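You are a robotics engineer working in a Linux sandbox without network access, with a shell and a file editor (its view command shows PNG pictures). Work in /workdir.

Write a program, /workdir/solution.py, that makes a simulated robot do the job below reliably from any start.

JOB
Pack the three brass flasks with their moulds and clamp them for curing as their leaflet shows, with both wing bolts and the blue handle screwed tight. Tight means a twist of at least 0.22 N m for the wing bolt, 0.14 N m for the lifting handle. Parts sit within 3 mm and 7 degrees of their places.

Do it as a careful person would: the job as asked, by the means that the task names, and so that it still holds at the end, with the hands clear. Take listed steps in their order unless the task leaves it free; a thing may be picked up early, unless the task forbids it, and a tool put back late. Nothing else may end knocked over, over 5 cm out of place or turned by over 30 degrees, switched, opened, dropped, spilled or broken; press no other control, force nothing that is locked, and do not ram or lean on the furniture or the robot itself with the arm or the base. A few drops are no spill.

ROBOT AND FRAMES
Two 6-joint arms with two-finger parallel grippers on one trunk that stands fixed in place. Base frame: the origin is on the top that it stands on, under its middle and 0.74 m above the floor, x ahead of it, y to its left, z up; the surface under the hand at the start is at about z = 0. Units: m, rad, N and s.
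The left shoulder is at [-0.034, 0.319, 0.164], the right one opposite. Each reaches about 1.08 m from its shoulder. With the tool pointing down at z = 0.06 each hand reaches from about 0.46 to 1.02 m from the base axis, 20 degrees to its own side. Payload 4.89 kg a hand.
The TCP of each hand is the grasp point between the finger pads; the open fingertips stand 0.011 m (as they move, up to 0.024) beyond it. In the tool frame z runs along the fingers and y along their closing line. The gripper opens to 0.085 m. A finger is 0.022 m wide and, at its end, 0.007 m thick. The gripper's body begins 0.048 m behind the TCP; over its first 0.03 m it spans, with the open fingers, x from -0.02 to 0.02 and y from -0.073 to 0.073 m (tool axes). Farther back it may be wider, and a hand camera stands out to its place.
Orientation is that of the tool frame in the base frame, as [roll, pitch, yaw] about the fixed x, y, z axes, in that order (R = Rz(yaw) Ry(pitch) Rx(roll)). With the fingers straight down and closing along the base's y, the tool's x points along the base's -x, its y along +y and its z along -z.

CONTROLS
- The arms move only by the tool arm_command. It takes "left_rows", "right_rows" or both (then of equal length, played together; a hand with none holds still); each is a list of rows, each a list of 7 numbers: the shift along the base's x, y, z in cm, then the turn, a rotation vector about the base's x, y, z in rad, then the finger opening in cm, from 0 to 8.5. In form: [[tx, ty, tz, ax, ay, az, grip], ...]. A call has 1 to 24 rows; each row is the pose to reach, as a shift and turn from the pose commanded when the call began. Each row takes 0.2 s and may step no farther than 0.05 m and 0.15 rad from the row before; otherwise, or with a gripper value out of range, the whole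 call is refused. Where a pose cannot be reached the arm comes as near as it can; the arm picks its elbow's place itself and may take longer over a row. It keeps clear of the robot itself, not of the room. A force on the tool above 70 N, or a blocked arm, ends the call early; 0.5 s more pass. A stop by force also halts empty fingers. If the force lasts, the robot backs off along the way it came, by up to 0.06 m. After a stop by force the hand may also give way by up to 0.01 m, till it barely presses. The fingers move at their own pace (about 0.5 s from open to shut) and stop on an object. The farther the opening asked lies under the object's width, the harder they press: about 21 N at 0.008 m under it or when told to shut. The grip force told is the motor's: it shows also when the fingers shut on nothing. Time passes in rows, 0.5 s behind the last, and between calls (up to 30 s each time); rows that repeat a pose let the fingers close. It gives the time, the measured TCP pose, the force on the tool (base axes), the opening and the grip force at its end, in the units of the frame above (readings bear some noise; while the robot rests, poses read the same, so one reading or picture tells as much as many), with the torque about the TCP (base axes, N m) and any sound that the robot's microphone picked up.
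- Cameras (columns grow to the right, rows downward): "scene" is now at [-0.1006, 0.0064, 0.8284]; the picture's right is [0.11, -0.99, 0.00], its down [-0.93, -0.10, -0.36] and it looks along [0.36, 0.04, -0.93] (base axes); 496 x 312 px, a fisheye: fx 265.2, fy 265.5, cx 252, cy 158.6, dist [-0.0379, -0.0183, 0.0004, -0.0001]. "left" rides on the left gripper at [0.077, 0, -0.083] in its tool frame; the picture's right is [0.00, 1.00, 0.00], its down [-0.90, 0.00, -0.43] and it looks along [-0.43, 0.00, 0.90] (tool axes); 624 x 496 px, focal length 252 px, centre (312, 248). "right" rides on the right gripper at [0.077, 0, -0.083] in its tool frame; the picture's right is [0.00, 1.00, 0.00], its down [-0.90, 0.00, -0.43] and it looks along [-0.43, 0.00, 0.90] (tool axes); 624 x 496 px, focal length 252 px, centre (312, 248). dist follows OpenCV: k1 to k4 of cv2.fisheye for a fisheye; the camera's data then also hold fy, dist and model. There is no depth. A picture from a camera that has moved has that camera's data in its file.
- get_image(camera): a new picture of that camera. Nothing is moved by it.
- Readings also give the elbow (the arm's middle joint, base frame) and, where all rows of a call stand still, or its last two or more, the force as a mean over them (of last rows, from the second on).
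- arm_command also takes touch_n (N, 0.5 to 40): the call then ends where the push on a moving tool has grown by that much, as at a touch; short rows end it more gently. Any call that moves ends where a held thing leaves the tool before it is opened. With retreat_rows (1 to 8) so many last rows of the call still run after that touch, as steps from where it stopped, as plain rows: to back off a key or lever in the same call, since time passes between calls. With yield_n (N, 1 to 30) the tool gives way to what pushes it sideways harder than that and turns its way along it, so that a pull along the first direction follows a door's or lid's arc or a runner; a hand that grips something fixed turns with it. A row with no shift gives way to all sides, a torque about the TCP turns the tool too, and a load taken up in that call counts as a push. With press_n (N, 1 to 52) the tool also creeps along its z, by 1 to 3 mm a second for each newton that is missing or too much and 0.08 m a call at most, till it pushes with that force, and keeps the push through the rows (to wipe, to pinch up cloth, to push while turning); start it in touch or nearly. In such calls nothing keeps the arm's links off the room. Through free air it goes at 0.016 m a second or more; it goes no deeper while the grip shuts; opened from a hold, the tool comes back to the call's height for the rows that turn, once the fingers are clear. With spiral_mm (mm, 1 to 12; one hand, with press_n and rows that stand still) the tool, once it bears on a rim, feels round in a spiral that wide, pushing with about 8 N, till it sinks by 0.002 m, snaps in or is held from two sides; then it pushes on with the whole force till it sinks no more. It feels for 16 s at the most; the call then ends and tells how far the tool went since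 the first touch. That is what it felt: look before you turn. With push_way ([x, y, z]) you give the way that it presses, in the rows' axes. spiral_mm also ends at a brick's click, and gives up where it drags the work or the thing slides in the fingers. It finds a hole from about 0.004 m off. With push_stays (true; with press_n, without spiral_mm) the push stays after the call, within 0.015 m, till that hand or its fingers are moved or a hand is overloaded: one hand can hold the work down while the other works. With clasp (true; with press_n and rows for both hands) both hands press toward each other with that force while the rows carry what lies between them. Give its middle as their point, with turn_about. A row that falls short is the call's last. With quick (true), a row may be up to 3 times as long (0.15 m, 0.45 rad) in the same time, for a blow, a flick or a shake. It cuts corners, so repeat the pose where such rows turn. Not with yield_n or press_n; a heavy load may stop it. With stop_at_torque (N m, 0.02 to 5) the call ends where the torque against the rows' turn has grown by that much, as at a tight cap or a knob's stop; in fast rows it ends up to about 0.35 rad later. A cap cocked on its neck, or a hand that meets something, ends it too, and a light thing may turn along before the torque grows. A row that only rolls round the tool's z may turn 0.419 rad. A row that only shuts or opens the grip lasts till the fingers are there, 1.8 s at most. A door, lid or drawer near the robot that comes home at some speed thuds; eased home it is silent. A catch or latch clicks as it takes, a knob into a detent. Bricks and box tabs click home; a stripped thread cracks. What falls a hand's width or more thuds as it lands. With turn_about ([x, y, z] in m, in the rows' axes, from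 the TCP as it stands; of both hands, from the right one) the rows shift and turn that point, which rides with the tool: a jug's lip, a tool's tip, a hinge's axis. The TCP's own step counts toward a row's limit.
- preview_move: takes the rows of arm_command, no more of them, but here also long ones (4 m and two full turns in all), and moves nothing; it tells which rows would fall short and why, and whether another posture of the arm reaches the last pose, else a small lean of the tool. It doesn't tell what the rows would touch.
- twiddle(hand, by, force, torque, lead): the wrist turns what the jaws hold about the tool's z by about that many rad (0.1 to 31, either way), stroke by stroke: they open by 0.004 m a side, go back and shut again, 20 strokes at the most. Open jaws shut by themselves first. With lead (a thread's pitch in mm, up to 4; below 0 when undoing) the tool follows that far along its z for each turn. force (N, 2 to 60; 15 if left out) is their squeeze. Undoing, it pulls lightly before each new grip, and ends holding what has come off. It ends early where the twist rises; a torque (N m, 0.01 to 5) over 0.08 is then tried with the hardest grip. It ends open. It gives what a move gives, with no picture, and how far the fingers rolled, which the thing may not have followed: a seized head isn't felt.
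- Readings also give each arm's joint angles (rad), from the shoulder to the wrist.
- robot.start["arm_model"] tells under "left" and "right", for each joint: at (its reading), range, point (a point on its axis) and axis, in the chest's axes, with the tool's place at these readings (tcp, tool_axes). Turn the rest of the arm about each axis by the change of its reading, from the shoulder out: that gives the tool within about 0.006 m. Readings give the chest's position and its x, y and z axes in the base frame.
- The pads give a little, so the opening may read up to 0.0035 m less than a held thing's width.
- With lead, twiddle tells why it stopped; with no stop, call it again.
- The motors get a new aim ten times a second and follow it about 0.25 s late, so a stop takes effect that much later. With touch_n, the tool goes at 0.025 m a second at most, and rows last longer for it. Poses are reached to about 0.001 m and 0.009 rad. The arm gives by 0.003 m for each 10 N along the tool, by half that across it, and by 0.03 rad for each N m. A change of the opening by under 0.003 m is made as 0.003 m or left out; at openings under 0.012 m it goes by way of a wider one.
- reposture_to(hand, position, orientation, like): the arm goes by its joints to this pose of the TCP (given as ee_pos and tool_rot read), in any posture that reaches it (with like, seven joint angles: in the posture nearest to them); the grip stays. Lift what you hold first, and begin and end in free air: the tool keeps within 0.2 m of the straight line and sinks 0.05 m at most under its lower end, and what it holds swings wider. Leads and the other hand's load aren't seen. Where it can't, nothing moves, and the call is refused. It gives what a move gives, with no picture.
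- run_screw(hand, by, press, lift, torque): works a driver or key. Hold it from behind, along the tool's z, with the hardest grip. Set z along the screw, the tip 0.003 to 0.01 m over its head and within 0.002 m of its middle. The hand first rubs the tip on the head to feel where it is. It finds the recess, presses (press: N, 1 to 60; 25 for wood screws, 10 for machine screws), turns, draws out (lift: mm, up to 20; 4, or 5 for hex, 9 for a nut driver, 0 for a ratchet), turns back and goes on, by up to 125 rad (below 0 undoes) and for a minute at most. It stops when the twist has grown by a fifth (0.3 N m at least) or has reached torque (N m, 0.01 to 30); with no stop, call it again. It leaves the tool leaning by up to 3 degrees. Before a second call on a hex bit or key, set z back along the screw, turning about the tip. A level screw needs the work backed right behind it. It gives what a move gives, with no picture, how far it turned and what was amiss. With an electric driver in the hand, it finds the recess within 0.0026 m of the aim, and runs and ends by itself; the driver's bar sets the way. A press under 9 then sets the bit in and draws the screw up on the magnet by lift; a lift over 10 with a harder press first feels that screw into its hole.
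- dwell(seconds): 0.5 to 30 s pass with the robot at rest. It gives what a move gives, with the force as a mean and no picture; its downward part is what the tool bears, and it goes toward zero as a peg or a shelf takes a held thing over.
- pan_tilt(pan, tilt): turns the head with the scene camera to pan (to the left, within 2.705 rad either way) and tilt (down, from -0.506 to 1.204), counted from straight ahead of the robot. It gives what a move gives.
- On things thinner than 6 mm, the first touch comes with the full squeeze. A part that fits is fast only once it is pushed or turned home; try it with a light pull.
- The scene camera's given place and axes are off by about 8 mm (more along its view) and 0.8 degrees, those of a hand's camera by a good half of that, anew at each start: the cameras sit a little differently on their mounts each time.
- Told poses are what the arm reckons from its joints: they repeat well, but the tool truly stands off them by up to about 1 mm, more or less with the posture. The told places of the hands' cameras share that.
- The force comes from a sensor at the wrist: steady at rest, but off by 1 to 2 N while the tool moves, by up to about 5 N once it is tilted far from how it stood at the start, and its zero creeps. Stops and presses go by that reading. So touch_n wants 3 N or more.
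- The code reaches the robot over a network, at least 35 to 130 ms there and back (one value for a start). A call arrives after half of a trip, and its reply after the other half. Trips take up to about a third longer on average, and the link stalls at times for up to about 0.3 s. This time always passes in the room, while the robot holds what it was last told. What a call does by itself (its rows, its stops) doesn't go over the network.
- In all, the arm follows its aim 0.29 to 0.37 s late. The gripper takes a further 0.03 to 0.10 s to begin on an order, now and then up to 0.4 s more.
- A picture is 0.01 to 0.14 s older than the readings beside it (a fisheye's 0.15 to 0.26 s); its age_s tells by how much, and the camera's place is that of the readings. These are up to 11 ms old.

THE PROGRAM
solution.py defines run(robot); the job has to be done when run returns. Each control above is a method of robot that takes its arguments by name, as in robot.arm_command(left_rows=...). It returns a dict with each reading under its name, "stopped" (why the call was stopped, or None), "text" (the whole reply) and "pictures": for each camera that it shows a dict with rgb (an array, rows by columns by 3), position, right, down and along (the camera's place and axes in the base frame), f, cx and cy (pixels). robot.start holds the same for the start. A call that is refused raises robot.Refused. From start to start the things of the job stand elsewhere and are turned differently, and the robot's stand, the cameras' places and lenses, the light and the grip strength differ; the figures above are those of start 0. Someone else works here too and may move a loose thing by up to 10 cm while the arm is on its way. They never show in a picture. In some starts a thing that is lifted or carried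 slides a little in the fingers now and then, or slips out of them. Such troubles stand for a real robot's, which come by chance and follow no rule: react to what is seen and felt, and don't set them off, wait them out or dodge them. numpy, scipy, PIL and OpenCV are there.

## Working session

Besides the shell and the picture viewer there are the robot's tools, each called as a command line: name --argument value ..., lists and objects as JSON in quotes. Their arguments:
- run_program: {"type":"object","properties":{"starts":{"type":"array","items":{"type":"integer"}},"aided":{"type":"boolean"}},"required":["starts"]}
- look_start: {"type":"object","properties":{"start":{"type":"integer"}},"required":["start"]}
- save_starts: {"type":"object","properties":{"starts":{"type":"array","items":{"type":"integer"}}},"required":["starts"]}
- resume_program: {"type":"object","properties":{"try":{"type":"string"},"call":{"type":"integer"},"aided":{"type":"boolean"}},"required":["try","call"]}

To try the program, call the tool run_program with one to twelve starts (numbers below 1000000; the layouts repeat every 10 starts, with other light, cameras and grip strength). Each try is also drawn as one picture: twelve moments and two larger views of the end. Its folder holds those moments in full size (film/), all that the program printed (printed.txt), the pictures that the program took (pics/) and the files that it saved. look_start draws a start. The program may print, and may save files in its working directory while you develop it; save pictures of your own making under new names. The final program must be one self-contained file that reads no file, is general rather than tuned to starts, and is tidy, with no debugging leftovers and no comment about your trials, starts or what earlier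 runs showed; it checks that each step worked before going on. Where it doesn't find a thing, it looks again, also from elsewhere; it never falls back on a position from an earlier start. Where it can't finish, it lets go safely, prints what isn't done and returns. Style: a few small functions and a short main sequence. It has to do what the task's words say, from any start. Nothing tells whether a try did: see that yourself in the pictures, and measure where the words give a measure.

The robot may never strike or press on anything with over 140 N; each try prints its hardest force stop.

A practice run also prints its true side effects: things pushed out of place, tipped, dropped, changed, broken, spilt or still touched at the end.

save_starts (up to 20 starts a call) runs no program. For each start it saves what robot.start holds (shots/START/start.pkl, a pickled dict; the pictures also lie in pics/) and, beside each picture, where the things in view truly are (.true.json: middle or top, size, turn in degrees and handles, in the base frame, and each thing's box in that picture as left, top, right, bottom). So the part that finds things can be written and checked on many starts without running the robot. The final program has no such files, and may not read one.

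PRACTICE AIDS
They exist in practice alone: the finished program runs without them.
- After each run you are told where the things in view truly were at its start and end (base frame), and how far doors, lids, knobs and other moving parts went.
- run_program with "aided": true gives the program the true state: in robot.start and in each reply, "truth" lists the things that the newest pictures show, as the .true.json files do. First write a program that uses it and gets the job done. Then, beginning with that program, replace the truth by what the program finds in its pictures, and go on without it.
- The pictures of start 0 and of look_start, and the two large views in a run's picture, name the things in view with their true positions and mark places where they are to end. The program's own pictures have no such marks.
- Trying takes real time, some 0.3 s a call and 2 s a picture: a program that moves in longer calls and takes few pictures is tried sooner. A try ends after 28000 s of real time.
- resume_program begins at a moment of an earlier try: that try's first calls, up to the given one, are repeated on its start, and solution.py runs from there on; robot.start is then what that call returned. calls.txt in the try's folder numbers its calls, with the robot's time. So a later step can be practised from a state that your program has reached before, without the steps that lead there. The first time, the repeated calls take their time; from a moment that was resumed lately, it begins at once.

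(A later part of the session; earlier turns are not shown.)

```bash
cd /workdir; cat dev/hooks.py; cat dev/drop.py; cat dev/rl.py; grep -n -i "again\|Stopped\|drop" runs/051_start77/log.txt | head -50
```

```text
# ================================================================ development hooks
import pickle as _pk, traceback as _tb, base64 as _b64
np.set_printoptions(precision=1, suppress=True, linewidth=250)
_LOG, _LOOKS, _S = open("log.txt", "w", buffering=1), [], dict(calls=0, clock=0.0, truth=[], bench=None, step=0, skip=0, packed=[])
def _log(*a): print("%4d %6.1f" % (_S["calls"], _S["clock"]), *a, file=_LOG)
def _name(a): return a.kind.name if isinstance(a, Thing) else a.name if isinstance(a, Kind) else a.side if isinstance(a, Arm) else "%.3g" % a if isinstance(a, (int, float)) else ""
def _d(a, b): d = offset(a, b); return np.r_[d[:3] * 1000, d[3:] / DEG]
def _truth(thing):
    key = {"lower half": "lower", "upper half": "upper", "pressure plate": "plate", "wing bolt": "bolt"}.get(thing.kind.name, thing.kind.name.split()[-1])
    c = apply(thing.pose, np.array([0, 0, .013 if key == "mould" else thing.kind.points[:, 2].max() / 2]))
    T = [t for t in _S["truth"] if key in t["name"] and (key == "base" or "base" not in t["name"])]
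    if not T: return ""
    t = min(T, key=lambda t: norm(np.array(t["centre"]) - c))
    if norm(np.array(t["centre"]) - c) > .03: return ""
    return "err %s yaw %.1f tilt %s" % ((c - t["centre"]) * 1000, (heading(thing.pose) / DEG - t["yaw"] + 45) % 90 - 45, t.get("tilt"))
class _Robot:
    def __init__(s, r):
        s.r, s.start, s.Refused = r, dict(r.start), r.Refused
        if not {"left", "right"} <= set(s.start.get("pictures", {})):
            s.start["pictures"] = {c: r.get_image(camera=c)["pictures"][c] for c in ("left", "right")}
    def __getattr__(s, n):
        def call(**k):
            r = getattr(s.r, n)(**k); _S["calls"] += 1; _S["clock"] = r.get("clock", _S["clock"])
            if n == "get_image" and r.get("truth"): _S["truth"] = r["truth"]["things"] if isinstance(r["truth"], dict) else r["truth"]
            if n == "arm_command":
                side = "left" if "left_rows" in k else "right"
                odd = [l[:260] for l in r["text"].splitlines() if not l.startswith(("clock", "left_", "right_", "chest", "head", "left joints", "right joints", "stopped", "truth"))]
                if odd or r["stopped"] and "as much as was asked" not in r["stopped"]: _log("   !", side, (r["stopped"] or "")[:200] * ("as much as was asked" not in (r["stopped"] or "")), odd, r[side + "_force"])
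            return r
        return call
def _wrap(name, after=None, before=None):
    f = globals()[name]
    def g(*a, **k):
        b = before(*a) if before else None
        try: r = f(*a, **k)
        except Failed as e:
            if after: _log(name, *map(_name, a), "FAILED", e)
            raise
        if after: _log(name, *[n for n in map(_name, a) if n], after(r, b, *a))
        return r
    globals()[name] = g
_look = Arm.look
def _lk(arm):
    v = _look(arm); b = _S["bench"]
    _LOOKS.append(dict(call=_S["calls"], side=arm.side, mount=arm.mount.copy(), camera=arm.camera, opening=float(arm.read("grip_width")), tool=v.tool, aim=arm.aim, things=[(t.kind.name, t.pose) for t in b.things], packed=[b.things.index(t) for t in b.packed], load=arm.load and (arm.load.kind.name, arm.load.pose), truth=_S["truth"]))
    _pk.dump(_LOOKS, open("looks.pkl", "wb")); return v
Arm.look = _lk
_wrap("calibrate", lambda r, _, b, a, *v: "%s s %.2f" % (a.mount * 1000, np.median([support(r, t, b.things) for t in b.things if t.kind in FLASK])))
_wrap("recognise", lambda r, _, v: "%d views, missing %s" % (len(v), [k.name for k in missing(r)]))
def _tl(t): return np.arccos(np.clip(t.pose[2, 2], -1, 1)) / DEG
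_lc = look_closely
def look_closely(*a):
    v = _lc(*a); _S["near"] = len(v); return v
_ins = inspected
def inspected(*a):
    r = _ins(*a); _log("examine %s %d views %.2f at %s tilt %.0f %s" % (r[0].kind.name, _S["near"], r[1], r[0].middle * 1000, _tl(r[0]), _truth(r[0]))); return r
_wrap("find_again", lambda r, _, b, t, v: "from %s to %s tilt %.0f fallen %s %s" % (t.place * 1000, r.place * 1000, _tl(r), r.has_fallen, _truth(r)))
_wrap("lay_down", lambda r, _, b, a, g, *x: "at %s tilt %.0f" % (g[:3, 3] * 1000, _tl(Thing(None, g))))
_wrap("take", lambda r, _, b, t, p: "%s cost %.1f tilt %.0f aside %.0f w %.4f g %.1f" % (p.arm.side, p.cost, np.arccos(-p.arm.aim[2, 2] * .9999) / DEG, p.grip.aside * 1000, p.arm.read("grip_width"), p.arm.read("grasp_force")))
def _mid(t, p): return p @ shift(*t.kind.points.mean(0))
_wrap("refit", lambda r, p, v, t, sc, *l: "%s+%d s %.2f moved %s %s" % (t[0].kind.name, len(t) - 1, support(v, Thing(as_one(t), np.eye(4)), [x for x in sc if x not in t]), _d(_mid(t[0], p), _mid(t[0], t[0].pose))[[0, 1, 5]], _truth(t[0])), lambda v, t, *a: t[0].pose)
_bf = best_fit
def best_fit(*a):
    r = _bf(*a); _S["fits"] = _S.get("fits", [])[-1:] + [r]; return r
_wrap("sight_load", lambda r, p, v, l: "s %.2f/%.2f slid %s (free %s) %s" % (*[f[1] for f in _S["fits"]], _d(np.eye(4), inv(p) @ l.pose)[:5], _d(np.eye(4), inv(v.tool @ p) @ _S["fits"][1][0].pose)[[0, 2, 4]], _truth(Thing(l.kind, v.tool @ l.pose))), lambda v, l: l.pose)
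_wrap("sight_spring", lambda r, p, v, l: "s %.2f/%.2f slid %s %s" % (*[f[1] for f in _S["fits"]], _d(np.eye(4), inv(p) @ l.pose)[:5], _truth(Thing(l.kind, v.tool @ l.pose))), lambda v, l: l.pose)
_wrap("has_taken_hold", lambda r, _, a, w: "%s" % r)
_wrap("set_down", lambda r, _, b, a, g: "%s miss %s F %s" % (r, a.load and _d(g, a.pose @ a.load.pose), a.read("force")))
_wrap("find_screw", lambda r, p, v, t: "s %.2f moved %s %s" % (_S["fits"][-1][1], _d(p, t.pose)[[0, 1, 5]], _truth(t)), lambda v, t: t.pose)
_wrap("insert", lambda r, _, b, k, seat: "on seat %s on base %s" % (_d(seat(), r.pose)[[0, 1, 5]], _d(b.packed[0].pose, r.pose)[[0, 1, 5]]), lambda b, k, seat: _save(b, k.name))
_roll = Arm.roll
def _rl(a, angle, *r, **k):
    _roll(a, angle, *r, **k)
    if angle > 0 and a.gripping: _S.setdefault("T", []).append("%.0f" % (a.read("ft_torque")[2] * 100)); _S["end"] = "at %s F %s w %.1f g %.0f" % (a.pose[:3, 3] * 1000, a.read("force"), a.read("grip_width") * 1000, a.read("grasp_force"))
Arm.roll = _rl
_wrap("stroke", lambda r, i, a, *_: "idle %.0f/%.0f %s %s" % (i * 100, a.read("ft_torque")[2] * 100, " ".join(_S.pop("T")), _S["end"]), lambda a, *_: a.read("ft_torque")[2])
def _yaws(b, arm):
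    arm.look(); B = [t for t in _S["truth"] if "base" in t["name"]] or [dict(centre=b.packed[0].place, yaw=heading(b.packed[0].pose) / DEG)]; B = B[0]; p = np.array(B["centre"])
    return "base %.0f,%.0f " % tuple(p[:2] * 1000) + " ".join("%d:%.0f,%.0f/%.0f" % (round(t["centre"][2] * 1000), *((t["centre"] - p)[:2] * 1000), (t["yaw"] - B["yaw"] + 90) % 180 - 90) for t in sorted(_S["truth"], key=lambda t: t["centre"][2]) if norm(t["centre"][:2] - p[:2]) < .02 and "mould" not in t["name"] and "base" not in t["name"] and "handle" not in t["name"])
_wrap("tighten", lambda r, n, b, *a: _yaws(b, b.left) if _S["truth"] and n < _S["calls"] else "", lambda b, t, q: (b.torques[t] < q and _save(b, "tighten"), _S["calls"])[1])
_wrap("square_up", lambda r, _, b, *a: _yaws(b, b.left) if _S["truth"] else "", lambda b, *a: _save(b, "square up"))
_wrap("put_back", lambda r, _, b, *a: "")
_wrap("recover", lambda r, _, b: [(t.kind.name[:5], (t.place * 1000).round().tolist(), round(np.arccos(min(t.pose[2, 2], 1)) / DEG)) for t in b.things if t not in b.packed and (t.pose[2, 2] < .999 or t.place[2] > .005)], lambda b: _save(b, "recover"))
def _save(b, what):
    _pk.dump(dict(things=[(t.kind.name, t.pose) for t in b.things], packed=[b.things.index(t) for t in b.packed], room=b.room, arms=[(x.mount, x.bias, x.aim, x.opening) for x in b.arms], work=[(b.strokes[t], b.torques[t]) for t in b.packed], seat=b.next_seat, edge=b.left_edge, fallen=[t.has_fallen for t in b.things], unsure=[(b.things.index(t) if t in b.things else -1, t.kind.name, t.pose) for t in b.unsure]), open("state%04d.pkl" % _S["calls"], "wb"))
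    _log("==", what)
_init = Bench.__init__
def _bi(b, robot): _init(b, robot); _S["bench"] = b
Bench.__init__ = _bi
def _resume(blob, calls):
    st = _pk.loads(_b64.b64decode(blob)); K = {k.name: k for k in [*KIT, BOLT, RACK]}
    def sv(b):
        b.things = [Thing(K[n], p) for n, p in st["things"]]; b.packed = [b.things[i] for i in st["packed"]]; b.room = st["room"]
        for x, (m, bias, aim, op) in zip(b.arms, st["arms"]): x.mount, x.aim, x.opening = m, aim, op; x.bias = bias if np.shape(bias) == (3,) else np.zeros(3)
        for t, (n, q) in zip(b.packed, st.get("work", [])): b.strokes[t], b.torques[t] = n, q
        if st.get("expected"): b.next_seat = st["expected"][1]; b.unsure = {Thing(K[n.name], shift(.3, 0, 0)) for n in missing(b.things)}
        else:
            b.next_seat, b.left_edge = st["seat"], st["edge"]; b.unsure = {b.things[i] if i >= 0 else Thing(K[n], p) for i, n, p in st["unsure"]}
            for t, f in zip(b.things, st["fallen"]): t.has_fallen = f
        b.first_views = [View(p, b.left.mount, WIDE, b.left.camera) for p in [dict(p, rgb=cv2.imdecode(np.frombuffer(p["rgb"], "u1"), 1)) for p in st.get("pics", [])]]
        _S.update(calls=calls)
        if b.unsure:
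            pc = pack_and_clamp
            def once(b):
                if _S.pop("fresh", 0): raise Failed("resumed")
                return pc(b)
            _S["fresh"] = 1; globals()["pack_and_clamp"] = once
    globals()["survey"] = sv; globals()["unfold"] = lambda b: None
_run = run
def run(robot):
    try: _run(_Robot(robot))
    except Exception: _log(_tb.format_exc()); raise
    finally: _log("end")
_play = Arm.play
def _pl(a, steps, **k):
    goal = moved(a.aim, steps[-1])
    try: return _play(a, steps, **k)
    except Failed as e:
        _log("   play failed:", e, "miss", _d(goal, a.pose), "F", a.read("force"), "at", a.pose[:3, 3] * 1000, "q", a.joints.round(2).tolist(), _S.pop("T", "")); raise
Arm.play = _pl
_wrap("sight_bolt", lambda r, p, b, a, v: "s %.2f change %s other %s %s" % (min(f[1] for f in _S["fits"]), _d(a.pose @ p, a.pose @ a.load.pose), b.other(a).side, _truth(Thing(BOLT, a.pose @ a.load.pose))), lambda b, a, v: a.load.pose)
_wrap("best_slide", lambda r, *_: r and "%s from %s to %s" % (r[0].side, r[1][4][:3, 3] * 1000, r[1][5][:3, 3] * 1000))
_wrap("slide_in_reach", lambda r, _, b: "%s" % (b.packed[0].place * 1000))
def _trace(name):
    f = globals()[name]
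    def g(*a):
        try: return f(*a)
        except Failed: raise
        except Exception: _log("CRASH", _tb.format_exc()); raise
    globals()[name] = g
_trace("persist")
_DROPS, _RNG, _hover, _send = KINDS_TO_DROP, [], hover, Arm.send
def hover(bench, arm, goal):
    if not _RNG: _RNG.append(np.random.default_rng(int(abs(bench.left.mount[0]) * 1e7)))
    key = (arm.load.kind, sum(p.kind is arm.load.kind for p in bench.packed))
    if key in _DROPS:
        _DROPS.remove(key); _S["drop"] = (goal[:2, 3], norm((arm.aim - goal)[:2, 3]) * _RNG[0].uniform(0.0, 0.95) + .003)
    try: return _hover(bench, arm, goal)
    finally: _S.pop("drop", 0)
def _sd(arm, steps, **o):
    if "drop" in _S and arm.load:
        goal, dist = _S["drop"]
        for k, s in enumerate(steps):
            if norm(moved(arm.aim, s)[:2, 3] - goal) < dist:
                rows = [[*(t * [100, 100, 100, 1, 1, 1]).tolist(), 100 * max(arm.gripping - SQUEEZE, 0)] for t in steps[:k + 1][:22]]
                arm.reading = arm.robot.arm_command(**{arm.side + "_rows": rows + [rows[-1][:6] + [100 * (arm.gripping + .02)]] * 2})
                _log("DROPPED", arm.load.kind.name, "at", (arm.pose @ arm.load.pose)[:3, 3] * 1000); arm.aim, arm.load = arm.pose, None
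                raise Failed("dropped on purpose")
    return _send(arm, steps, **o)
Arm.send = _sd
from t11 import *
import glob
from PIL import Image
def looks(run):
    L=pickle.load(open(f'../runs/{run}/looks.pkl','rb')); F=sorted(f for f in glob.glob(f'../runs/{run}/pics/*.png') if not os.path.basename(f).startswith('000') and 'scene' not in f)
    F.sort(key=lambda f:int(os.path.basename(f).split('_')[0])); assert len(F)==len(L),(len(F),len(L))
    for l,f in zip(L,F): l['file']=f
    return {l['call']:l for l in L}
def picture(l):
    p=json.load(open(l['file'][:-3]+'json')); p['rgb']=np.array(Image.open(l['file']).convert('RGB')); return p
def view_of(l):
    v=View(picture(l),l['mount'].copy(),l['opening'],l.get('camera',CAMERA)); return v
def scene_of(l): return [Thing(KINDS[n],p) for n,p in l['things']]
def held_of(l): return Thing(KINDS[l['load'][0]],l['tool']@l['load'][1])
def d6(a,b): d=offset(a,b); return np.r_[d[:3]*1000,d[3:]/DEG].round(1)
def crop(im,v,p,k,w=150,h=150):
    u=(v.pixels(np.array(p))*k).astype(int); x=np.clip(u[0]-w*k//2,0,im.shape[1]-w*k); y=np.clip(u[1]-h*k//2,0,im.shape[0]-h*k); return im[y:y+h*k,x:x+w*k]
def save(ims,name='../tmp/v.png',cols=3):
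    ims=list(ims); ims+=[ims[0]*0]*(-len(ims)%cols); Image.fromarray(np.vstack([np.hstack(ims[i:i+cols]) for i in range(0,len(ims),cols)])).save(name)
38: 122  292.3 find_again lid from [ 208.2 -465.7   -0. ] to [ 238.9 -453.6   -0. ] tilt 0 fallen False 
143: 295  588.9    ! left stopped in row 2 (left hand): it sank and bears again, or is held from two sides; the commanded pose is now the measured one ['the left tool went since the first touch: [0.002, -0.0006, -0.0056]'] [-0.5, -0.3, 1.5]
177: 413  780.6    ! left stopped in row 5 (left hand): the held thing left the tool; the commanded pose is now the measured one [] [0.5, -0.1, -0.1]
185: 454  894.5 find_again wing bolt from [ 421.3 -349.6    4.6] to [ 420.4 -347.6    4.3] tilt 0 fallen False 
199: 484  967.8 DROPPED wing bolt at [ 396.  -371.7  173.5]
200: 484  967.8    play failed: dropped on purpose miss [ 108.7 -275.2  -68.8    0.1   -1.3   -2.3] F [-1.9 -0.4 -0.1] at [ 392.1 -370.5  334.1] q [0.97, 0.67, 0.85, 1.92, 1.42, -0.4] 
201: 484  967.8 insert  wing bolt  FAILED dropped on purpose
205: 518 1057.2 find_again wing bolt from [ 437.3 -451.6    4.4] to [ 377.5 -389.4    3.7] tilt 86 fallen True 
229: 625 1362.2 find_again wing bolt from [283.7 -96.7  58. ] to [293.9 -96.2  58.5] tilt 6 fallen False 
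253: 812 2025.7 find_again  wing bolt  FAILED the wing bolt is not to be found
269: 996 2470.9 find_again  spring  FAILED the spring is not to be found
283:1154 2869.3 find_again  spring  FAILED the spring is not to be found
299:1337 3331.9 find_again  spring  FAILED the spring is not to be found
314:1516 3781.6 find_again  spring  FAILED the spring is not to be found
329:1691 4210.1 find_again  spring  FAILED the spring is not to be found
346:1889 4699.4 find_again  spring  FAILED the spring is not to be found
361:2065 5152.9 find_again  spring  FAILED the spring is not to be found
377:2248 5627.3 find_again  spring  FAILED the spring is not to be found
390:2400 6008.9 find_again  spring  FAILED the spring is not to be found
406:2596 6508.7 find_again  spring  FAILED the spring is not to be found
421:2773 6938.6 find_again  spring  FAILED the spring is not to be found
436:2953 7416.0 find_again  spring  FAILED the spring is not to be found
451:3123 7846.8 find_again  spring  FAILED the spring is not to be found
```

```bash
cd /workdir; sed -n 170,270p runs/051_start77/log.txt | cut -c1-260
```

```text
 391  735.4 refit 0.3 pressure plate+3 s 0.61 moved [ 0.8 -0.5 -0.6] 
 393  740.1 find_screw handle s 0.80 moved [ 0.1 -0.5 87. ] 
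 407  769.7 refit 0.3 base+0 s 0.75 moved [ 0.1  0.  -0. ] 
 407  769.7 refit 0.3 pressure plate+3 s 0.62 moved [0.8 0.2 0.2] 
 407  769.7 square_up pressure plate handle 
 407  769.7 == wing bolt
 409  773.3 refit 0.5 wing bolt+0 s 0.77 moved [ 0.3 -0.8  0.2] 
 413  780.6    ! left stopped in row 5 (left hand): the held thing left the tool; the commanded pose is now the measured one [] [0.5, -0.1, -0.1]
 413  780.6    play failed: the left hand does not hold its part miss [ 0.2 -0.   0.2 -0.1 -0.3  0.1] F [ 0.5 -0.1 -0.1] at [ 417.9 -350.4  217.9] q [0.98, 0.96, 0.49, 1.46, 1.6, -0.43] 
 413  780.6 take  wing bolt  FAILED the left hand does not hold its part
 413  780.6 insert  wing bolt  FAILED the left hand does not hold its part
 413  780.6 == recover
 437  822.4 refit 0.3 pressure plate+3 s 0.61 moved [ 0.2  0.4 -0. ] 
 445  861.0 examine wing bolt 4 views 0.00 at [ 538.8 -244.9   23.2] tilt 90 
 454  894.5 examine wing bolt 4 views 0.75 at [ 420.3 -347.6   69.3] tilt 0 
 454  894.5 find_again wing bolt from [ 421.3 -349.6    4.6] to [ 420.4 -347.6    4.3] tilt 0 fallen False 
 454  894.5 recover []
 454  894.5 tighten handle 0.22 
 454  894.5 == square up
 460  918.5 refit 0.3 base+0 s 0.76 moved [0.1 0.2 0.1] 
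 460  918.5 refit 0.3 pressure plate+3 s 0.63 moved [-0.2 -0.1  0.1] 
 462  923.4 find_screw handle s 0.85 moved [  0.1  -0.1 -15. ] 
 476  953.0 refit 0.3 base+0 s 0.75 moved [ 0.1 -0.  -0.1] 
 476  953.0 refit 0.3 pressure plate+3 s 0.61 moved [0.4 0.  0.2] 
 476  953.0 square_up pressure plate handle 
 476  953.0 == wing bolt
 478  957.1 refit 0.5 wing bolt+0 s 0.80 moved [0.1 0.1 1.2] 
 482  963.9 take wing bolt left cost 5.2 tilt 24 aside 0 w 0.0439 g 26.9
 484  967.8    ! left  ['heard: thud, thud'] [-1.9, -0.4, -0.1]
 484  967.8 DROPPED wing bolt at [ 396.  -371.7  173.5]
 484  967.8    play failed: dropped on purpose miss [ 108.7 -275.2  -68.8    0.1   -1.3   -2.3] F [-1.9 -0.4 -0.1] at [ 392.1 -370.5  334.1] q [0.97, 0.67, 0.85, 1.92, 1.42, -0.4] 
 484  967.8 insert  wing bolt  FAILED dropped on purpose
 484  967.8 == recover
 507 1009.9 refit 0.3 pressure plate+3 s 0.66 moved [0.1 0.  0. ] 
 518 1057.2 examine wing bolt 4 views 0.71 at [ 316.9 -366.3    8. ] tilt 86 
 518 1057.2 find_again wing bolt from [ 437.3 -451.6    4.4] to [ 377.5 -389.4    3.7] tilt 86 fallen True 
 518 1057.2 recover [('wing ', [378.0, -389.0, 4.0], 86)]
 518 1057.2 tighten handle 0.22 
 518 1057.2 == square up
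 524 1084.2 refit 0.3 base+0 s 0.75 moved [0.1 0.2 0.1] 
 524 1084.2 refit 0.3 pressure plate+3 s 0.63 moved [-0.2  0.   0.1] 
 526 1088.9 find_screw handle s 0.81 moved [  0.   -0.2 117.9] 
 540 1118.1 refit 0.3 base+0 s 0.75 moved [ 0.1 -0.  -0.1] 
 540 1118.1 refit 0.3 pressure plate+3 s 0.63 moved [ 0.9 -0.1  0.1] 
 540 1118.1 square_up pressure plate handle 
 540 1118.1 == wing bolt
 543 1126.9 refit 0.4 wing bolt+0 s 0.68 moved [-0.2  0.5  0.2] 
 547 1133.7 take wing bolt left cost 30.5 tilt 48 aside 0 w 0.0075 g 27.3
 557 1156.2 refit 0.3 pressure plate+3 s 0.62 moved [-0.9  0.3 -0.3] 
 557 1156.2 sight_bolt left s 0.63 change [ 0.5  0.3  0.3 -0.1 -0.8  0. ] other right 
 557 1156.2 refit 0.3 pressure plate+3 s 0.62 moved [-0.  0.  0.] 
 559 1162.0 set_down left True miss [-0.2  0.2 -0.3 -0.1 -0.2 -0.2] F [ 0.4 -0.6  2.4]
 561 1164.7 insert  wing bolt  FAILED the wing bolt had to be let slide down
 561 1164.7 == recover
 583 1206.1 refit 0.3 pressure plate+3 s 0.61 moved [0.6 0.3 0. ] 
 591 1244.9 examine wing bolt 4 views 0.00 at [ 537.8 -239.8   25.5] tilt 87 
 601 1280.5 examine wing bolt 4 views 0.48 at [287.6 -97.  123.2] tilt 6 
 614 1322.8 examine wing bolt 4 views 0.00 at [ 268.4 -180.3   15.5] tilt 92 
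 625 1362.2 examine wing bolt 4 views 0.00 at [465.3 272.4  83.5] tilt 41 
 625 1362.2 find_again wing bolt from [283.7 -96.7  58. ] to [293.9 -96.2  58.5] tilt 6 fallen False 
 625 1362.2 recover [('wing ', [294.0, -96.0, 59.0], 6)]
 625 1362.2 tighten handle 0.22 
 625 1362.2 == square up
 631 1385.4 refit 0.3 base+0 s 0.71 moved [-0.2 -0.  -0.2] 
 631 1385.4 refit 0.3 pressure plate+3 s 0.37 moved [-0.1 -0.5  4.3] 
 633 1390.3 find_screw handle s 0.50 moved [ -0.4  -0.5 -45. ] 
 636 1394.7 square_up  pressure plate handle FAILED the fingers met something beside the handle
 636 1394.7 == recover
 658 1435.0 refit 0.3 pressure plate+3 s 0.38 moved [-0.3 -0.4  0.3] 
 669 1480.7 examine wing bolt 4 views 0.00 at [546.7  14.    6.8] tilt 88 
 679 1514.0 examine wing bolt 4 views 0.33 at [ 287.4 -102.2  123.3] tilt 7 
 688 1549.5 examine wing bolt 4 views 0.00 at [441.1 254.1 102.3] tilt 36 
 696 1576.1 examine wing bolt 4 views 0.00 at [ 538.4 -240.7   24.2] tilt 88 
 705 1612.2 examine wing bolt 4 views 0.00 at [422.9 251.3 137. ] tilt 35 
 721 1681.7 examine wing bolt 1 views 0.00 at [  39.3 -349.4   57.3] tilt 83 
 731 1702.0 examine wing bolt 4 views 0.00 at [514.  317.5  72.2] tilt 122 
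 748 1775.4 examine wing bolt 4 views 0.00 at [461.3 290.3  98.3] tilt 130 
 757 1803.7 examine wing bolt 4 views 0.00 at [579.3 253.9  85.1] tilt 29 
 765 1829.1 examine wing bolt 4 views 0.00 at [545.8   4.4   7.6] tilt 90 
 775 1904.8 examine wing bolt 0 views 0.00 at [ 122.6 -509.5   58.4] tilt 94 
 785 1922.7 examine wing bolt 4 views 0.00 at [ 591.4 -293.9  103.3] tilt 32 
 802 1997.1 examine wing bolt 4 views 0.00 at [538.1 317.7  36.8] tilt 57 
 812 2025.7 examine wing bolt 4 views 0.00 at [579.8 253.9  86.2] tilt 30 
 812 2025.7 find_again  wing bolt  FAILED the wing bolt is not to be found
 812 2025.7 recover  FAILED the wing bolt is not to be found
 812 2025.7 == recover
 836 2077.4 refit 0.3 pressure plate+1 s 0.35 moved [ 0.1  0.2 -3.3] 
 846 2112.8 examine spring 4 views 0.00 at [231.  212.5  11.5] tilt 72 
 856 2136.2 examine spring 4 views 0.00 at [276.8 -91.6 160.4] tilt 33 
 866 2154.0 examine spring 4 views 0.14 at [ 282.1 -124.9   68.4] tilt 77 
 876 2174.8 examine spring 4 views 0.00 at [577.1  31.1  86.4] tilt 42 
 890 2204.0 examine spring 4 views 0.00 at [488.2 176.4  23.1] tilt 80 
 909 2251.8 examine spring 4 views 0.00 at [469.4 195.1  43. ] tilt 58 
 920 2272.8 examine spring 4 views 0.00 at [485.7 174.   21.9] tilt 80 
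 930 2295.4 examine spring 4 views 0.00 at [485.2 350.4   7.9] tilt 53 
 939 2313.4 examine spring 4 views 0.00 at [491.3 213.   17.5] tilt 87 
 957 2362.8 examine spring 4 views 0.18 at [266.5 283.1  90.8] tilt 20 
 966 2383.1 examine spring 4 views 0.31 at [233.5 240.1  19. ] tilt 25 
 977 2406.3 examine spring 4 views 0.28 at [238.2 242.1  29.9] tilt 24 
 996 2470.9 find_again  spring  FAILED the spring is not to be found
 996 2470.9 recover  FAILED the spring is not to be found
```

```bash
cd /workdir; for s in 78 74; do echo == $s; awk '/DROPPED/{f=1} f' runs/051_start$s/log.txt | grep -v "stroke" | cut -c1-220 | head -120; done
```

```text
== 78
 399  714.3 DROPPED wing bolt at [ 407.6 -211.   167.7]
 399  714.3    play failed: dropped on purpose miss [  92.8 -111.8  -34.4   -0.2   -0.5   -4.2] F [0.6 0.2 0.3] at [ 406.3 -210.4  325.8] q [0.88, 0.53, 0.95, 1.49, 1.57, -0.78] 
 399  714.3 insert  wing bolt  FAILED dropped on purpose
 399  714.3 == recover
 422  754.6 refit 0.3 pressure plate+3 s 0.67 moved [-0.  -0.2  0.1] 
 430  792.5 examine wing bolt 4 views 0.00 at [ 538.1 -153.7   21.3] tilt 96 
 439  822.0 examine wing bolt 4 views 0.00 at [ 497.5 -304.4   80.2] tilt 36 
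 449  853.2 examine wing bolt 4 views 0.36 at [ 302.4 -111.5  115.3] tilt 20 
 460  887.8 examine wing bolt 4 views 0.25 at [358.4 -62.6  96.4] tilt 11 
 471  929.9 examine wing bolt 4 views 0.25 at [ 51.4 -28.8  68.3] tilt 6 
 482  964.4 examine wing bolt 4 views 0.00 at [ 536.  -157.7    6.9] tilt 90 
 504 1046.2 examine wing bolt 4 views 0.76 at [ 374.7 -133.9    7. ] tilt 86 
 504 1046.2 find_again wing bolt from [ 497.2 -319.3    4.1] to [ 404.2 -191.7    2.2] tilt 86 fallen True 
 504 1046.2 recover [('wing ', [404.0, -192.0, 2.0], 86)]
 504 1046.2 tighten handle 0.22 
 504 1046.2 == square up
 511 1075.7 refit 0.3 base+0 s 0.72 moved [ 0.2 -0.2  0. ] 
 511 1075.7 refit 0.3 pressure plate+3 s 0.64 moved [ 0.1  0.1 -0.1] 
 513 1080.4 find_screw handle s 0.82 moved [ -0.1  -0.1 -17. ] 
 528 1110.5 refit 0.3 base+0 s 0.72 moved [0.2 0.1 0.1] 
 528 1110.5 refit 0.3 pressure plate+3 s 0.65 moved [0.6 0.3 0. ] 
 528 1110.5 square_up pressure plate handle 
 528 1110.5 == wing bolt
 531 1122.1 refit 0.4 wing bolt+0 s 0.73 moved [0.4 0.4 0.3] 
 535 1128.9 take wing bolt left cost 8.4 tilt 60 aside 0 w 0.0076 g 30.7
 540 1138.7 lay_down left at [ 471.3 -163.5   10.7] tilt 90
 540 1138.7 insert  wing bolt  FAILED the fallen wing bolt had to be laid down anew
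 540 1138.7 == recover
 562 1178.8 refit 0.3 pressure plate+3 s 0.63 moved [-0.2 -0.3  0.1] 
 572 1225.6 examine wing bolt 4 views 0.75 at [472.6 -97.9   7.9] tilt 87 
 572 1225.6 find_again wing bolt from [ 471.3 -163.5   10.7] to [ 472.4 -162.8    3.9] tilt 87 fallen True 
 572 1225.6 recover [('wing ', [472.0, -163.0, 4.0], 87)]
 572 1225.6 tighten handle 0.22 
 572 1225.6 == square up
 580 1260.0 refit 0.3 base+0 s 0.71 moved [ 0.  -0.3  0.1] 
 580 1260.0 refit 0.3 pressure plate+3 s 0.64 moved [0.2 0.  0. ] 
 582 1264.8 find_screw handle s 0.81 moved [0.  0.1 0.4] 
 596 1293.8 refit 0.3 base+0 s 0.71 moved [-0.2  0.2 -0.2] 
 596 1293.8 refit 0.3 pressure plate+3 s 0.64 moved [ 0.9  0.4 -0.1] 
 596 1293.8 square_up pressure plate handle 
 596 1293.8 == wing bolt
 598 1297.5 refit 0.4 wing bolt+0 s 0.72 moved [ 0. -0.  0.] 
 602 1304.3 take wing bolt left cost 1.8 tilt 23 aside 0 w 0.0076 g 30.5
 611 1325.3 refit 0.3 pressure plate+3 s 0.80 moved [-0.5  0.9 -0. ] 
 611 1325.3 sight_bolt left s 0.27 change [ 2.1  0.3 -0.   0.  -0.2  0. ] other right 
 611 1325.3 refit 0.3 pressure plate+3 s 0.80 moved [ 0. -0.  0.] 
 613 1331.0 set_down left True miss [ 1.2  0.9 -0.  -0.1 -0.1 -0.1] F [3.1 1.5 2.9]
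 615 1333.9 insert  wing bolt  FAILED the wing bolt had to be let slide down
 615 1333.9 == recover
 637 1372.6 refit 0.3 pressure plate+3 s 0.63 moved [ 0.  -0.6 -0.1] 
 647 1417.2 examine wing bolt 4 views 0.00 at [444.3 248.6 138.8] tilt 39 
 656 1447.6 examine wing bolt 4 views 0.56 at [318.3 -99.4 100.8] tilt 4 
 665 1482.7 examine wing bolt 4 views 0.00 at [455.1 218.   26.3] tilt 89 
 675 1514.1 examine wing bolt 4 views 0.34 at [436.1 246.3 173.9] tilt 4 
 683 1543.7 examine wing bolt 4 views 0.00 at [ 536.6 -163.    23. ] tilt 92 
 683 1543.7 find_again wing bolt from [313.5 -98.5  58. ] to [323.2 -99.8  36. ] tilt 4 fallen False 
 683 1543.7 recover [('wing ', [323.0, -100.0, 36.0], 4)]
 683 1543.7 tighten handle 0.22 
 683 1543.7 == square up
 689 1571.9 refit 0.3 base+0 s 0.71 moved [-0.3  0.2 -0.1] 
 689 1571.9 refit 0.3 pressure plate+3 s 0.64 moved [0.1 0.  0.1] 
 691 1576.7 find_screw handle s 0.81 moved [ 0.1 -0.1 32.5] 
 705 1605.9 refit 0.3 base+0 s 0.69 moved [ 0.   0.1 -0.1] 
 705 1605.9 refit 0.3 pressure plate+3 s 0.64 moved [0.5 0.7 0.1] 
 705 1605.9 square_up pressure plate handle 
 705 1605.9 == wing bolt
 707 1610.7 refit    0.5 FAILED the wing bolt is not where it should be
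 707 1610.7 take  wing bolt  FAILED the wing bolt is not where it should be
 707 1610.7 insert  wing bolt  FAILED the wing bolt is not where it should be
 707 1610.7 == recover
 729 1649.9 refit 0.3 pressure plate+3 s 0.63 moved [ 0.1 -0.1  0. ] 
 737 1690.1 examine wing bolt 4 views 0.00 at [537.9  80.8   8.1] tilt 89 
 748 1720.0 examine wing bolt 4 views 0.55 at [317.1 -99.1 100.9] tilt 3 
 759 1759.8 examine wing bolt 4 views 0.49 at [317.3 -99.  100.6] tilt 4 
 769 1796.1 examine wing bolt 4 views 0.41 at [424.  284.3 148.3] tilt 26 
 777 1823.7 examine wing bolt 4 views 0.00 at [ 536.8 -153.    25.8] tilt 93 
 777 1823.7 find_again wing bolt from [323.2 -99.8  36. ] to [321.  -99.4  36. ] tilt 3 fallen False 
 777 1823.7 recover [('wing ', [321.0, -99.0, 36.0], 3)]
 777 1823.7 tighten handle 0.22 
 777 1823.7 == square up
 783 1849.3 refit 0.3 base+0 s 0.68 moved [ 0.1 -0.2 -0. ] 
 783 1849.3 refit 0.3 pressure plate+3 s 0.64 moved [-0.1 -0.1 -0. ] 
 785 1854.0 find_screw handle s 0.82 moved [ -0.3   0.1 -16.1] 
 800 1884.0 refit 0.3 base+0 s 0.68 moved [-0. -0. -0.] 
 800 1884.0 refit 0.3 pressure plate+3 s 0.66 moved [-0.1  0.5 -0.3] 
 800 1884.0 square_up pressure plate handle 
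 800 1884.0 == wing bolt
 802 1887.2 refit    0.5 FAILED the wing bolt is not where it should be
 802 1887.2 take  wing bolt  FAILED the wing bolt is not where it should be
 802 1887.2 insert  wing bolt  FAILED the wing bolt is not where it should be
 802 1887.2 == recover
 825 1927.1 refit 0.3 pressure plate+3 s 0.63 moved [ 0.1 -0.6  0. ] 
 834 1967.6 examine wing bolt 4 views 0.33 at [446.1 252.2 135.1] tilt 3 
 845 1996.8 examine wing bolt 4 views 0.55 at [317.4 -99.1 100.9] tilt 4 
 857 2036.9 examine wing bolt 4 views 0.48 at [315.8 -99.3 123.6] tilt 4 
 866 2070.7 examine wing bolt 4 views 0.00 at [442.8 233.6  64.6] tilt 20 
 876 2104.9 examine wing bolt 4 views 0.00 at [582.2 152.   84.3] tilt 30 
 876 2104.9 find_again wing bolt from [321.  -99.4  36. ] to [321.5 -99.3  36.1] tilt 4 fallen False 
 876 2104.9 recover [('wing ', [321.0, -99.0, 36.0], 4)]
 876 2104.9 tighten handle 0.22 
 876 2104.9 == square up
 883 2130.2 refit 0.3 base+0 s 0.69 moved [-0.1 -0.1 -0. ] 
 883 2130.2 refit 0.3 pressure plate+3 s 0.65 moved [-0.2  0.4  0.1] 
 885 2135.0 find_screw handle s 0.85 moved [  0.6  -0.2 -16.3] 
 899 2164.1 refit 0.3 base+0 s 0.68 moved [ 0.2  0.1 -0.1] 
 899 2164.1 refit 0.3 pressure plate+3 s 0.62 moved [0.1 0.9 0.1] 
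 899 2164.1 square_up pressure plate handle 
 899 2164.1 == wing bolt
 901 2167.3 refit    0.5 FAILED the wing bolt is not where it should be
 901 2167.3 take  wing bolt  FAILED the wing bolt is not where it should be
 901 2167.3 insert  wing bolt  FAILED the wing bolt is not where it should be
 901 2167.3 == recover
 924 2207.1 refit 0.3 pressure plate+3 s 0.64 moved [-0.  0. -0.] 
 928 2238.6 examine wing bolt 1 views 0.00 at [  5.4 -31.6  65.8] tilt 4 
 939 2257.5 examine wing bolt 4 views 0.55 at [317.1 -98.9 101. ] tilt 3 
 950 2296.2 examine wing bolt 4 views 0.49 at [310.5 -99.2 123.7] tilt 1 
 959 2330.2 examine wing bolt 4 views 0.34 at [442.4 250.8 146.7] tilt 1 
 969 2360.2 examine wing bolt 4 views 0.35 at [442.9 251.3 167.7] tilt 1 
 979 2390.1 examine wing bolt 4 views 0.00 at [467.8 293.6  62.3] tilt 37 
 979 2390.1 find_again wing bolt from [321.5 -99.3  36.1] to [320.9 -99.1  36.1] tilt 3 fallen False 
== 74
 367  662.8 DROPPED wing bolt at [ 395.3 -322.9  115.2]
 367  662.8    play failed: dropped on purpose miss [ 134.1 -227.1 -127.     0.3   -1.    31.4] F [ 0.  -0.3 -0.5] at [ 393.4 -325.1  274.6] q [0.99, 0.72, 0.8, 1.67, 1.58, -0.06] 
 367  662.8 insert  wing bolt  FAILED dropped on purpose
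 367  662.8 == recover
 390  704.5 refit 0.3 pressure plate+3 s 0.66 moved [ 0.1 -0.1  0.1] 
 401  749.0 examine wing bolt 4 views 0.79 at [ 407.9 -248.8    7.9] tilt 87 
 401  749.0 find_again wing bolt from [ 415.6 -370.1    4. ] to [ 420.1 -312.5    4.1] tilt 87 fallen True 
 401  749.0 recover [('wing ', [420.0, -313.0, 4.0], 87)]
 401  749.0 tighten handle 0.22 
 401  749.0 == square up
 410  783.4 refit 0.3 base+0 s 0.71 moved [-0.1 -0.1  0.1] 
 410  783.4 refit 0.3 pressure plate+3 s 0.65 moved [-0.1 -0.   0.1] 
 412  788.4 find_screw handle s 0.81 moved [ 0.1  0.3 31.4] 
 426  818.1 refit 0.3 base+0 s 0.71 moved [0.2 0.2 0. ] 
 426  818.1 refit 0.3 pressure plate+3 s 0.66 moved [ 0.3 -0.1 -0.1] 
 426  818.1 square_up pressure plate handle 
 426  818.1 == wing bolt
 428  821.9 refit 0.4 wing bolt+0 s 0.75 moved [-0.3 -0.2 -0. ] 
 432  828.8 take wing bolt left cost 1.8 tilt 24 aside 0 w 0.0075 g 25.7
 441  850.6 refit 0.3 pressure plate+3 s 0.76 moved [0.2 1.1 0. ] 
 441  850.6 sight_bolt left s 0.41 change [ 1.1  0.8  0.3  0.1 -0.6  0. ] other right 
 441  850.6 refit 0.3 pressure plate+3 s 0.76 moved [0. 0. 0.] 
 443  856.3 set_down left True miss [ 1.4  0.4  0.2 -0.2 -0.3  0.3] F [ 0.5  0.3 -0.9]
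 445  859.2 insert  wing bolt  FAILED the wing bolt had to be let slide down
 445  859.2 == recover
 467  898.8 refit 0.3 pressure plate+3 s 0.65 moved [-0.  -0.8  0.1] 
 476  942.7 examine wing bolt 4 views 0.00 at [483.6 315.6  63.1] tilt 45 
 486  973.9 examine wing bolt 4 views 0.43 at [256.  -96.4 103. ] tilt 5 
 494 1007.0 examine wing bolt 4 views 0.00 at [544.   43.3   8.7] tilt 89 
 504 1038.2 examine wing bolt 4 views 0.00 at [526.4 100.1  61.2] tilt 29 
 513 1069.9 examine wing bolt 4 views 0.00 at [37.2 -1.7 49.5] tilt 42 
 534 1152.4 examine wing bolt 4 views 0.00 at [110.6 102.5 202.8] tilt 29 
 544 1188.0 examine wing bolt 4 views 0.36 at [436.6 265.5 129.2] tilt 4 
 554 1219.1 examine wing bolt 4 views 0.00 at [545.7  57.1   6. ] tilt 90 
 571 1295.7 examine wing bolt 4 views 0.00 at [361.8 316.2  70.5] tilt 35 
 580 1325.1 examine wing bolt 4 views 0.00 at [504.7 269.1  59.5] tilt 29 
 592 1362.1 examine wing bolt 4 views 0.00 at [372.8 347.9 112.2] tilt 35 
 600 1389.6 examine wing bolt 4 views 0.00 at [600.5 151.8 101. ] tilt 30 
 612 1466.2 examine wing bolt 0 views 0.00 at [ 656.5 -520.3  106.3] tilt 3 
 629 1531.3 examine wing bolt 4 views 0.00 at [376.2 259.5 128.7] tilt 107 
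 638 1561.4 examine wing bolt 4 views 0.00 at [ 538.3 -156.4   24.9] tilt 91 
 638 1561.4 find_again  wing bolt  FAILED the wing bolt is not to be found
 638 1561.4 recover  FAILED the wing bolt is not to be found
 638 1561.4 == recover
 659 1616.8 refit 0.3 pressure plate+3 s 0.65 moved [ 1.2  0.7 -4.8] 
 667 1656.9 examine wing bolt 4 views 0.00 at [540.  -64.5   8.7] tilt 89 
 678 1691.3 examine wing bolt 4 views 0.63 at [260.7 -96.8 127.1] tilt 3 
 678 1691.3 find_again wing bolt from [259.2 -97.   58. ] to [257.4 -96.7  62.2] tilt 3 fallen False 
 678 1691.3 recover [('wing ', [257.0, -97.0, 62.0], 3)]
 678 1691.3 tighten handle 0.22 
 678 1691.3 == square up
 685 1719.5 refit 0.3 base+0 s 0.70 moved [ 0.  -0.2  0.7] 
 685 1719.5 refit 0.3 pressure plate+3 s 0.66 moved [-0.   0.1  0. ] 
 687 1724.5 find_screw handle s 0.82 moved [0.3 0.  4.4] 
 701 1753.8 refit 0.3 base+0 s 0.71 moved [0.  0.1 0.1] 
 701 1753.8 refit 0.3 pressure plate+3 s 0.64 moved [0.3 0.  0.2] 
 701 1753.8 square_up pressure plate handle 
 701 1753.8 == wing bolt
 703 1757.8 refit    0.5 FAILED the wing bolt is not where it should be
 703 1757.8 take  wing bolt  FAILED the wing bolt is not where it should be
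 703 1757.8 insert  wing bolt  FAILED the wing bolt is not where it should be
 703 1757.8 == recover
 725 1797.7 refit 0.3 pressure plate+3 s 0.63 moved [ 0.1 -0.1  0. ] 
 735 1837.9 examine wing bolt 4 views 0.00 at [ 539.4 -118.5    6.1] tilt 90 
 746 1871.6 examine wing bolt 4 views 0.52 at [262.6 -97.6 100.9] tilt 4 
 755 1909.1 examine wing bolt 4 views 0.36 at [444.6 317.9 133.5] tilt 6 
 766 1940.6 examine wing bolt 4 views 0.36 at [460.7 278.6 106.2] tilt 2 
 777 1972.2 examine wing bolt 4 views 0.00 at [543.3 -18.2   6. ] tilt 89 
 777 1972.2 find_again wing bolt from [257.4 -96.7  62.2] to [266.3 -96.   36. ] tilt 4 fallen False 
 777 1972.2 recover [('wing ', [266.0, -96.0, 36.0], 4)]
 777 1972.2 tighten handle 0.22 
 777 1972.2 == square up
 783 1994.3 refit 0.3 base+0 s 0.71 moved [ 0. -0. -0.] 
 783 1994.3 refit 0.3 pressure plate+3 s 0.65 moved [-0. -0. -0.] 
 785 1999.1 find_screw handle s 0.84 moved [-0.3 -0.1 -5.1] 
 800 2029.9 refit 0.3 base+0 s 0.70 moved [ 0.1 -0.1 -0. ] 
 800 2029.9 refit 0.3 pressure plate+3 s 0.67 moved [0.5 0.3 0.1] 
 800 2029.9 square_up pressure plate handle 
 800 2029.9 == wing bolt
 802 2034.7 refit    0.5 FAILED the wing bolt is not where it should be
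 802 2034.7 take  wing bolt  FAILED the wing bolt is not where it should be
 802 2034.7 insert  wing bolt  FAILED the wing bolt is not where it should be
 802 2034.7 == recover
 825 2075.9 refit 0.3 pressure plate+3 s 0.66 moved [-0.  -0.1 -0.1] 
 834 2114.9 examine wing bolt 4 views 0.00 at [545.   48.3   7. ] tilt 89 
 845 2144.2 examine wing bolt 4 views 0.55 at [262.5 -97.2 100.6] tilt 4 
 858 2185.8 examine wing bolt 4 views 0.74 at [260.9 -97.3 126.9] tilt 4 
 858 2185.8 find_again wing bolt from [266.3 -96.   36. ] to [265.3 -96.8  62. ] tilt 4 fallen False 
 858 2185.8 recover [('wing ', [265.0, -97.0, 62.0], 4)]
 858 2185.8 tighten handle 0.22 
 858 2185.8 == square up
 864 2211.5 refit 0.3 base+0 s 0.71 moved [0.1 0.  0. ] 
 864 2211.5 refit 0.3 pressure plate+3 s 0.66 moved [0.1 0.1 0.1] 
 866 2216.3 find_screw handle s 0.87 moved [ -0.1  -0.2 119.7] 
 881 2246.7 refit 0.3 base+0 s 0.70 moved [-0.1  0.1 -0.1] 
 881 2246.7 refit 0.3 pressure plate+3 s 0.65 moved [-0.1  0.   0. ] 
 881 2246.7 square_up pressure plate handle 
 881 2246.7 == wing bolt
 883 2250.6 refit 0.5 wing bolt+0 s 0.76 moved [-1.  -0.6  0.4] 
 887 2258.6 take wing bolt left cost 3.5 tilt 4 aside 0 w 0.0435 g 25.5
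 896 2281.7 refit 0.3 pressure plate+3 s 0.83 moved [ 0.5 -0.3 -2.3] 
 896 2281.7 sight_bolt left s 0.76 change [-0.4  0.7 -0.1  0.2  0.2  0. ] other right 
 896 2281.7 refit 0.3 pressure plate+3 s 0.83 moved [-0. -0. -0.] 
 900 2291.1 set_down left True miss [-0.2 -0.4  0.3  0.1  0.1 -0.3] F [-0.7  0.1  0.7]
 903 2293.8 refit 0.3 pressure plate+3 s 0.74 moved [-0.5  0.2  1.8] 
 903 2293.8 refit 0.4 wing bolt+0 s 0.81 moved [ 0.3  0.4 -0.4] 
 903 2293.8 insert wing bolt on seat [  0.2   1.7 179.6] on base [  1.2  61.7 179.6]
 903 2293.8 == wing bolt
 905 2298.1 refit 0.5 wing bolt+0 s 0.81 moved [ 0.8 -1.   0. ] 
 909 2305.6 take wing bolt left cost 5.4 tilt 24 aside 0 w 0.0441 g 25.3
 910 2308.2    ! left  ['heard: thud, thud'] [-0.7, -0.6, -1.0]
 910 2308.2 DROPPED wing bolt at [ 414.9 -385.9  140.5]
 910 2308.2    play failed: dropped on purpose miss [ 155.9 -173.2  -61.8    1.4   -0.8   24.9] F [-0.7 -0.6 -1. ] at [ 413.  -388.8  301.1] q [0.99, 0.76, 0.78, 1.93, 1.52, -0.15] 
 910 2308.2 insert  wing bolt  FAILED dropped on purpose
 910 2308.2 == recover
 932 2349.5 refit 0.3 pressure plate+3 s 0.64 moved [0.2 0.5 0. ] 
 942 2396.4 examine wing bolt 4 views 0.74 at [ 395.1 -307.3    8.2] tilt 87 
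 942 2396.4 find_again wing bolt from [ 480. -451.    4.] to [ 382.8 -371.     4.5] tilt 87 fallen True 
 942 2396.4 recover [('wing ', [383.0, -371.0, 4.0], 87)]
 942 2396.4 tighten handle 0.22 
```

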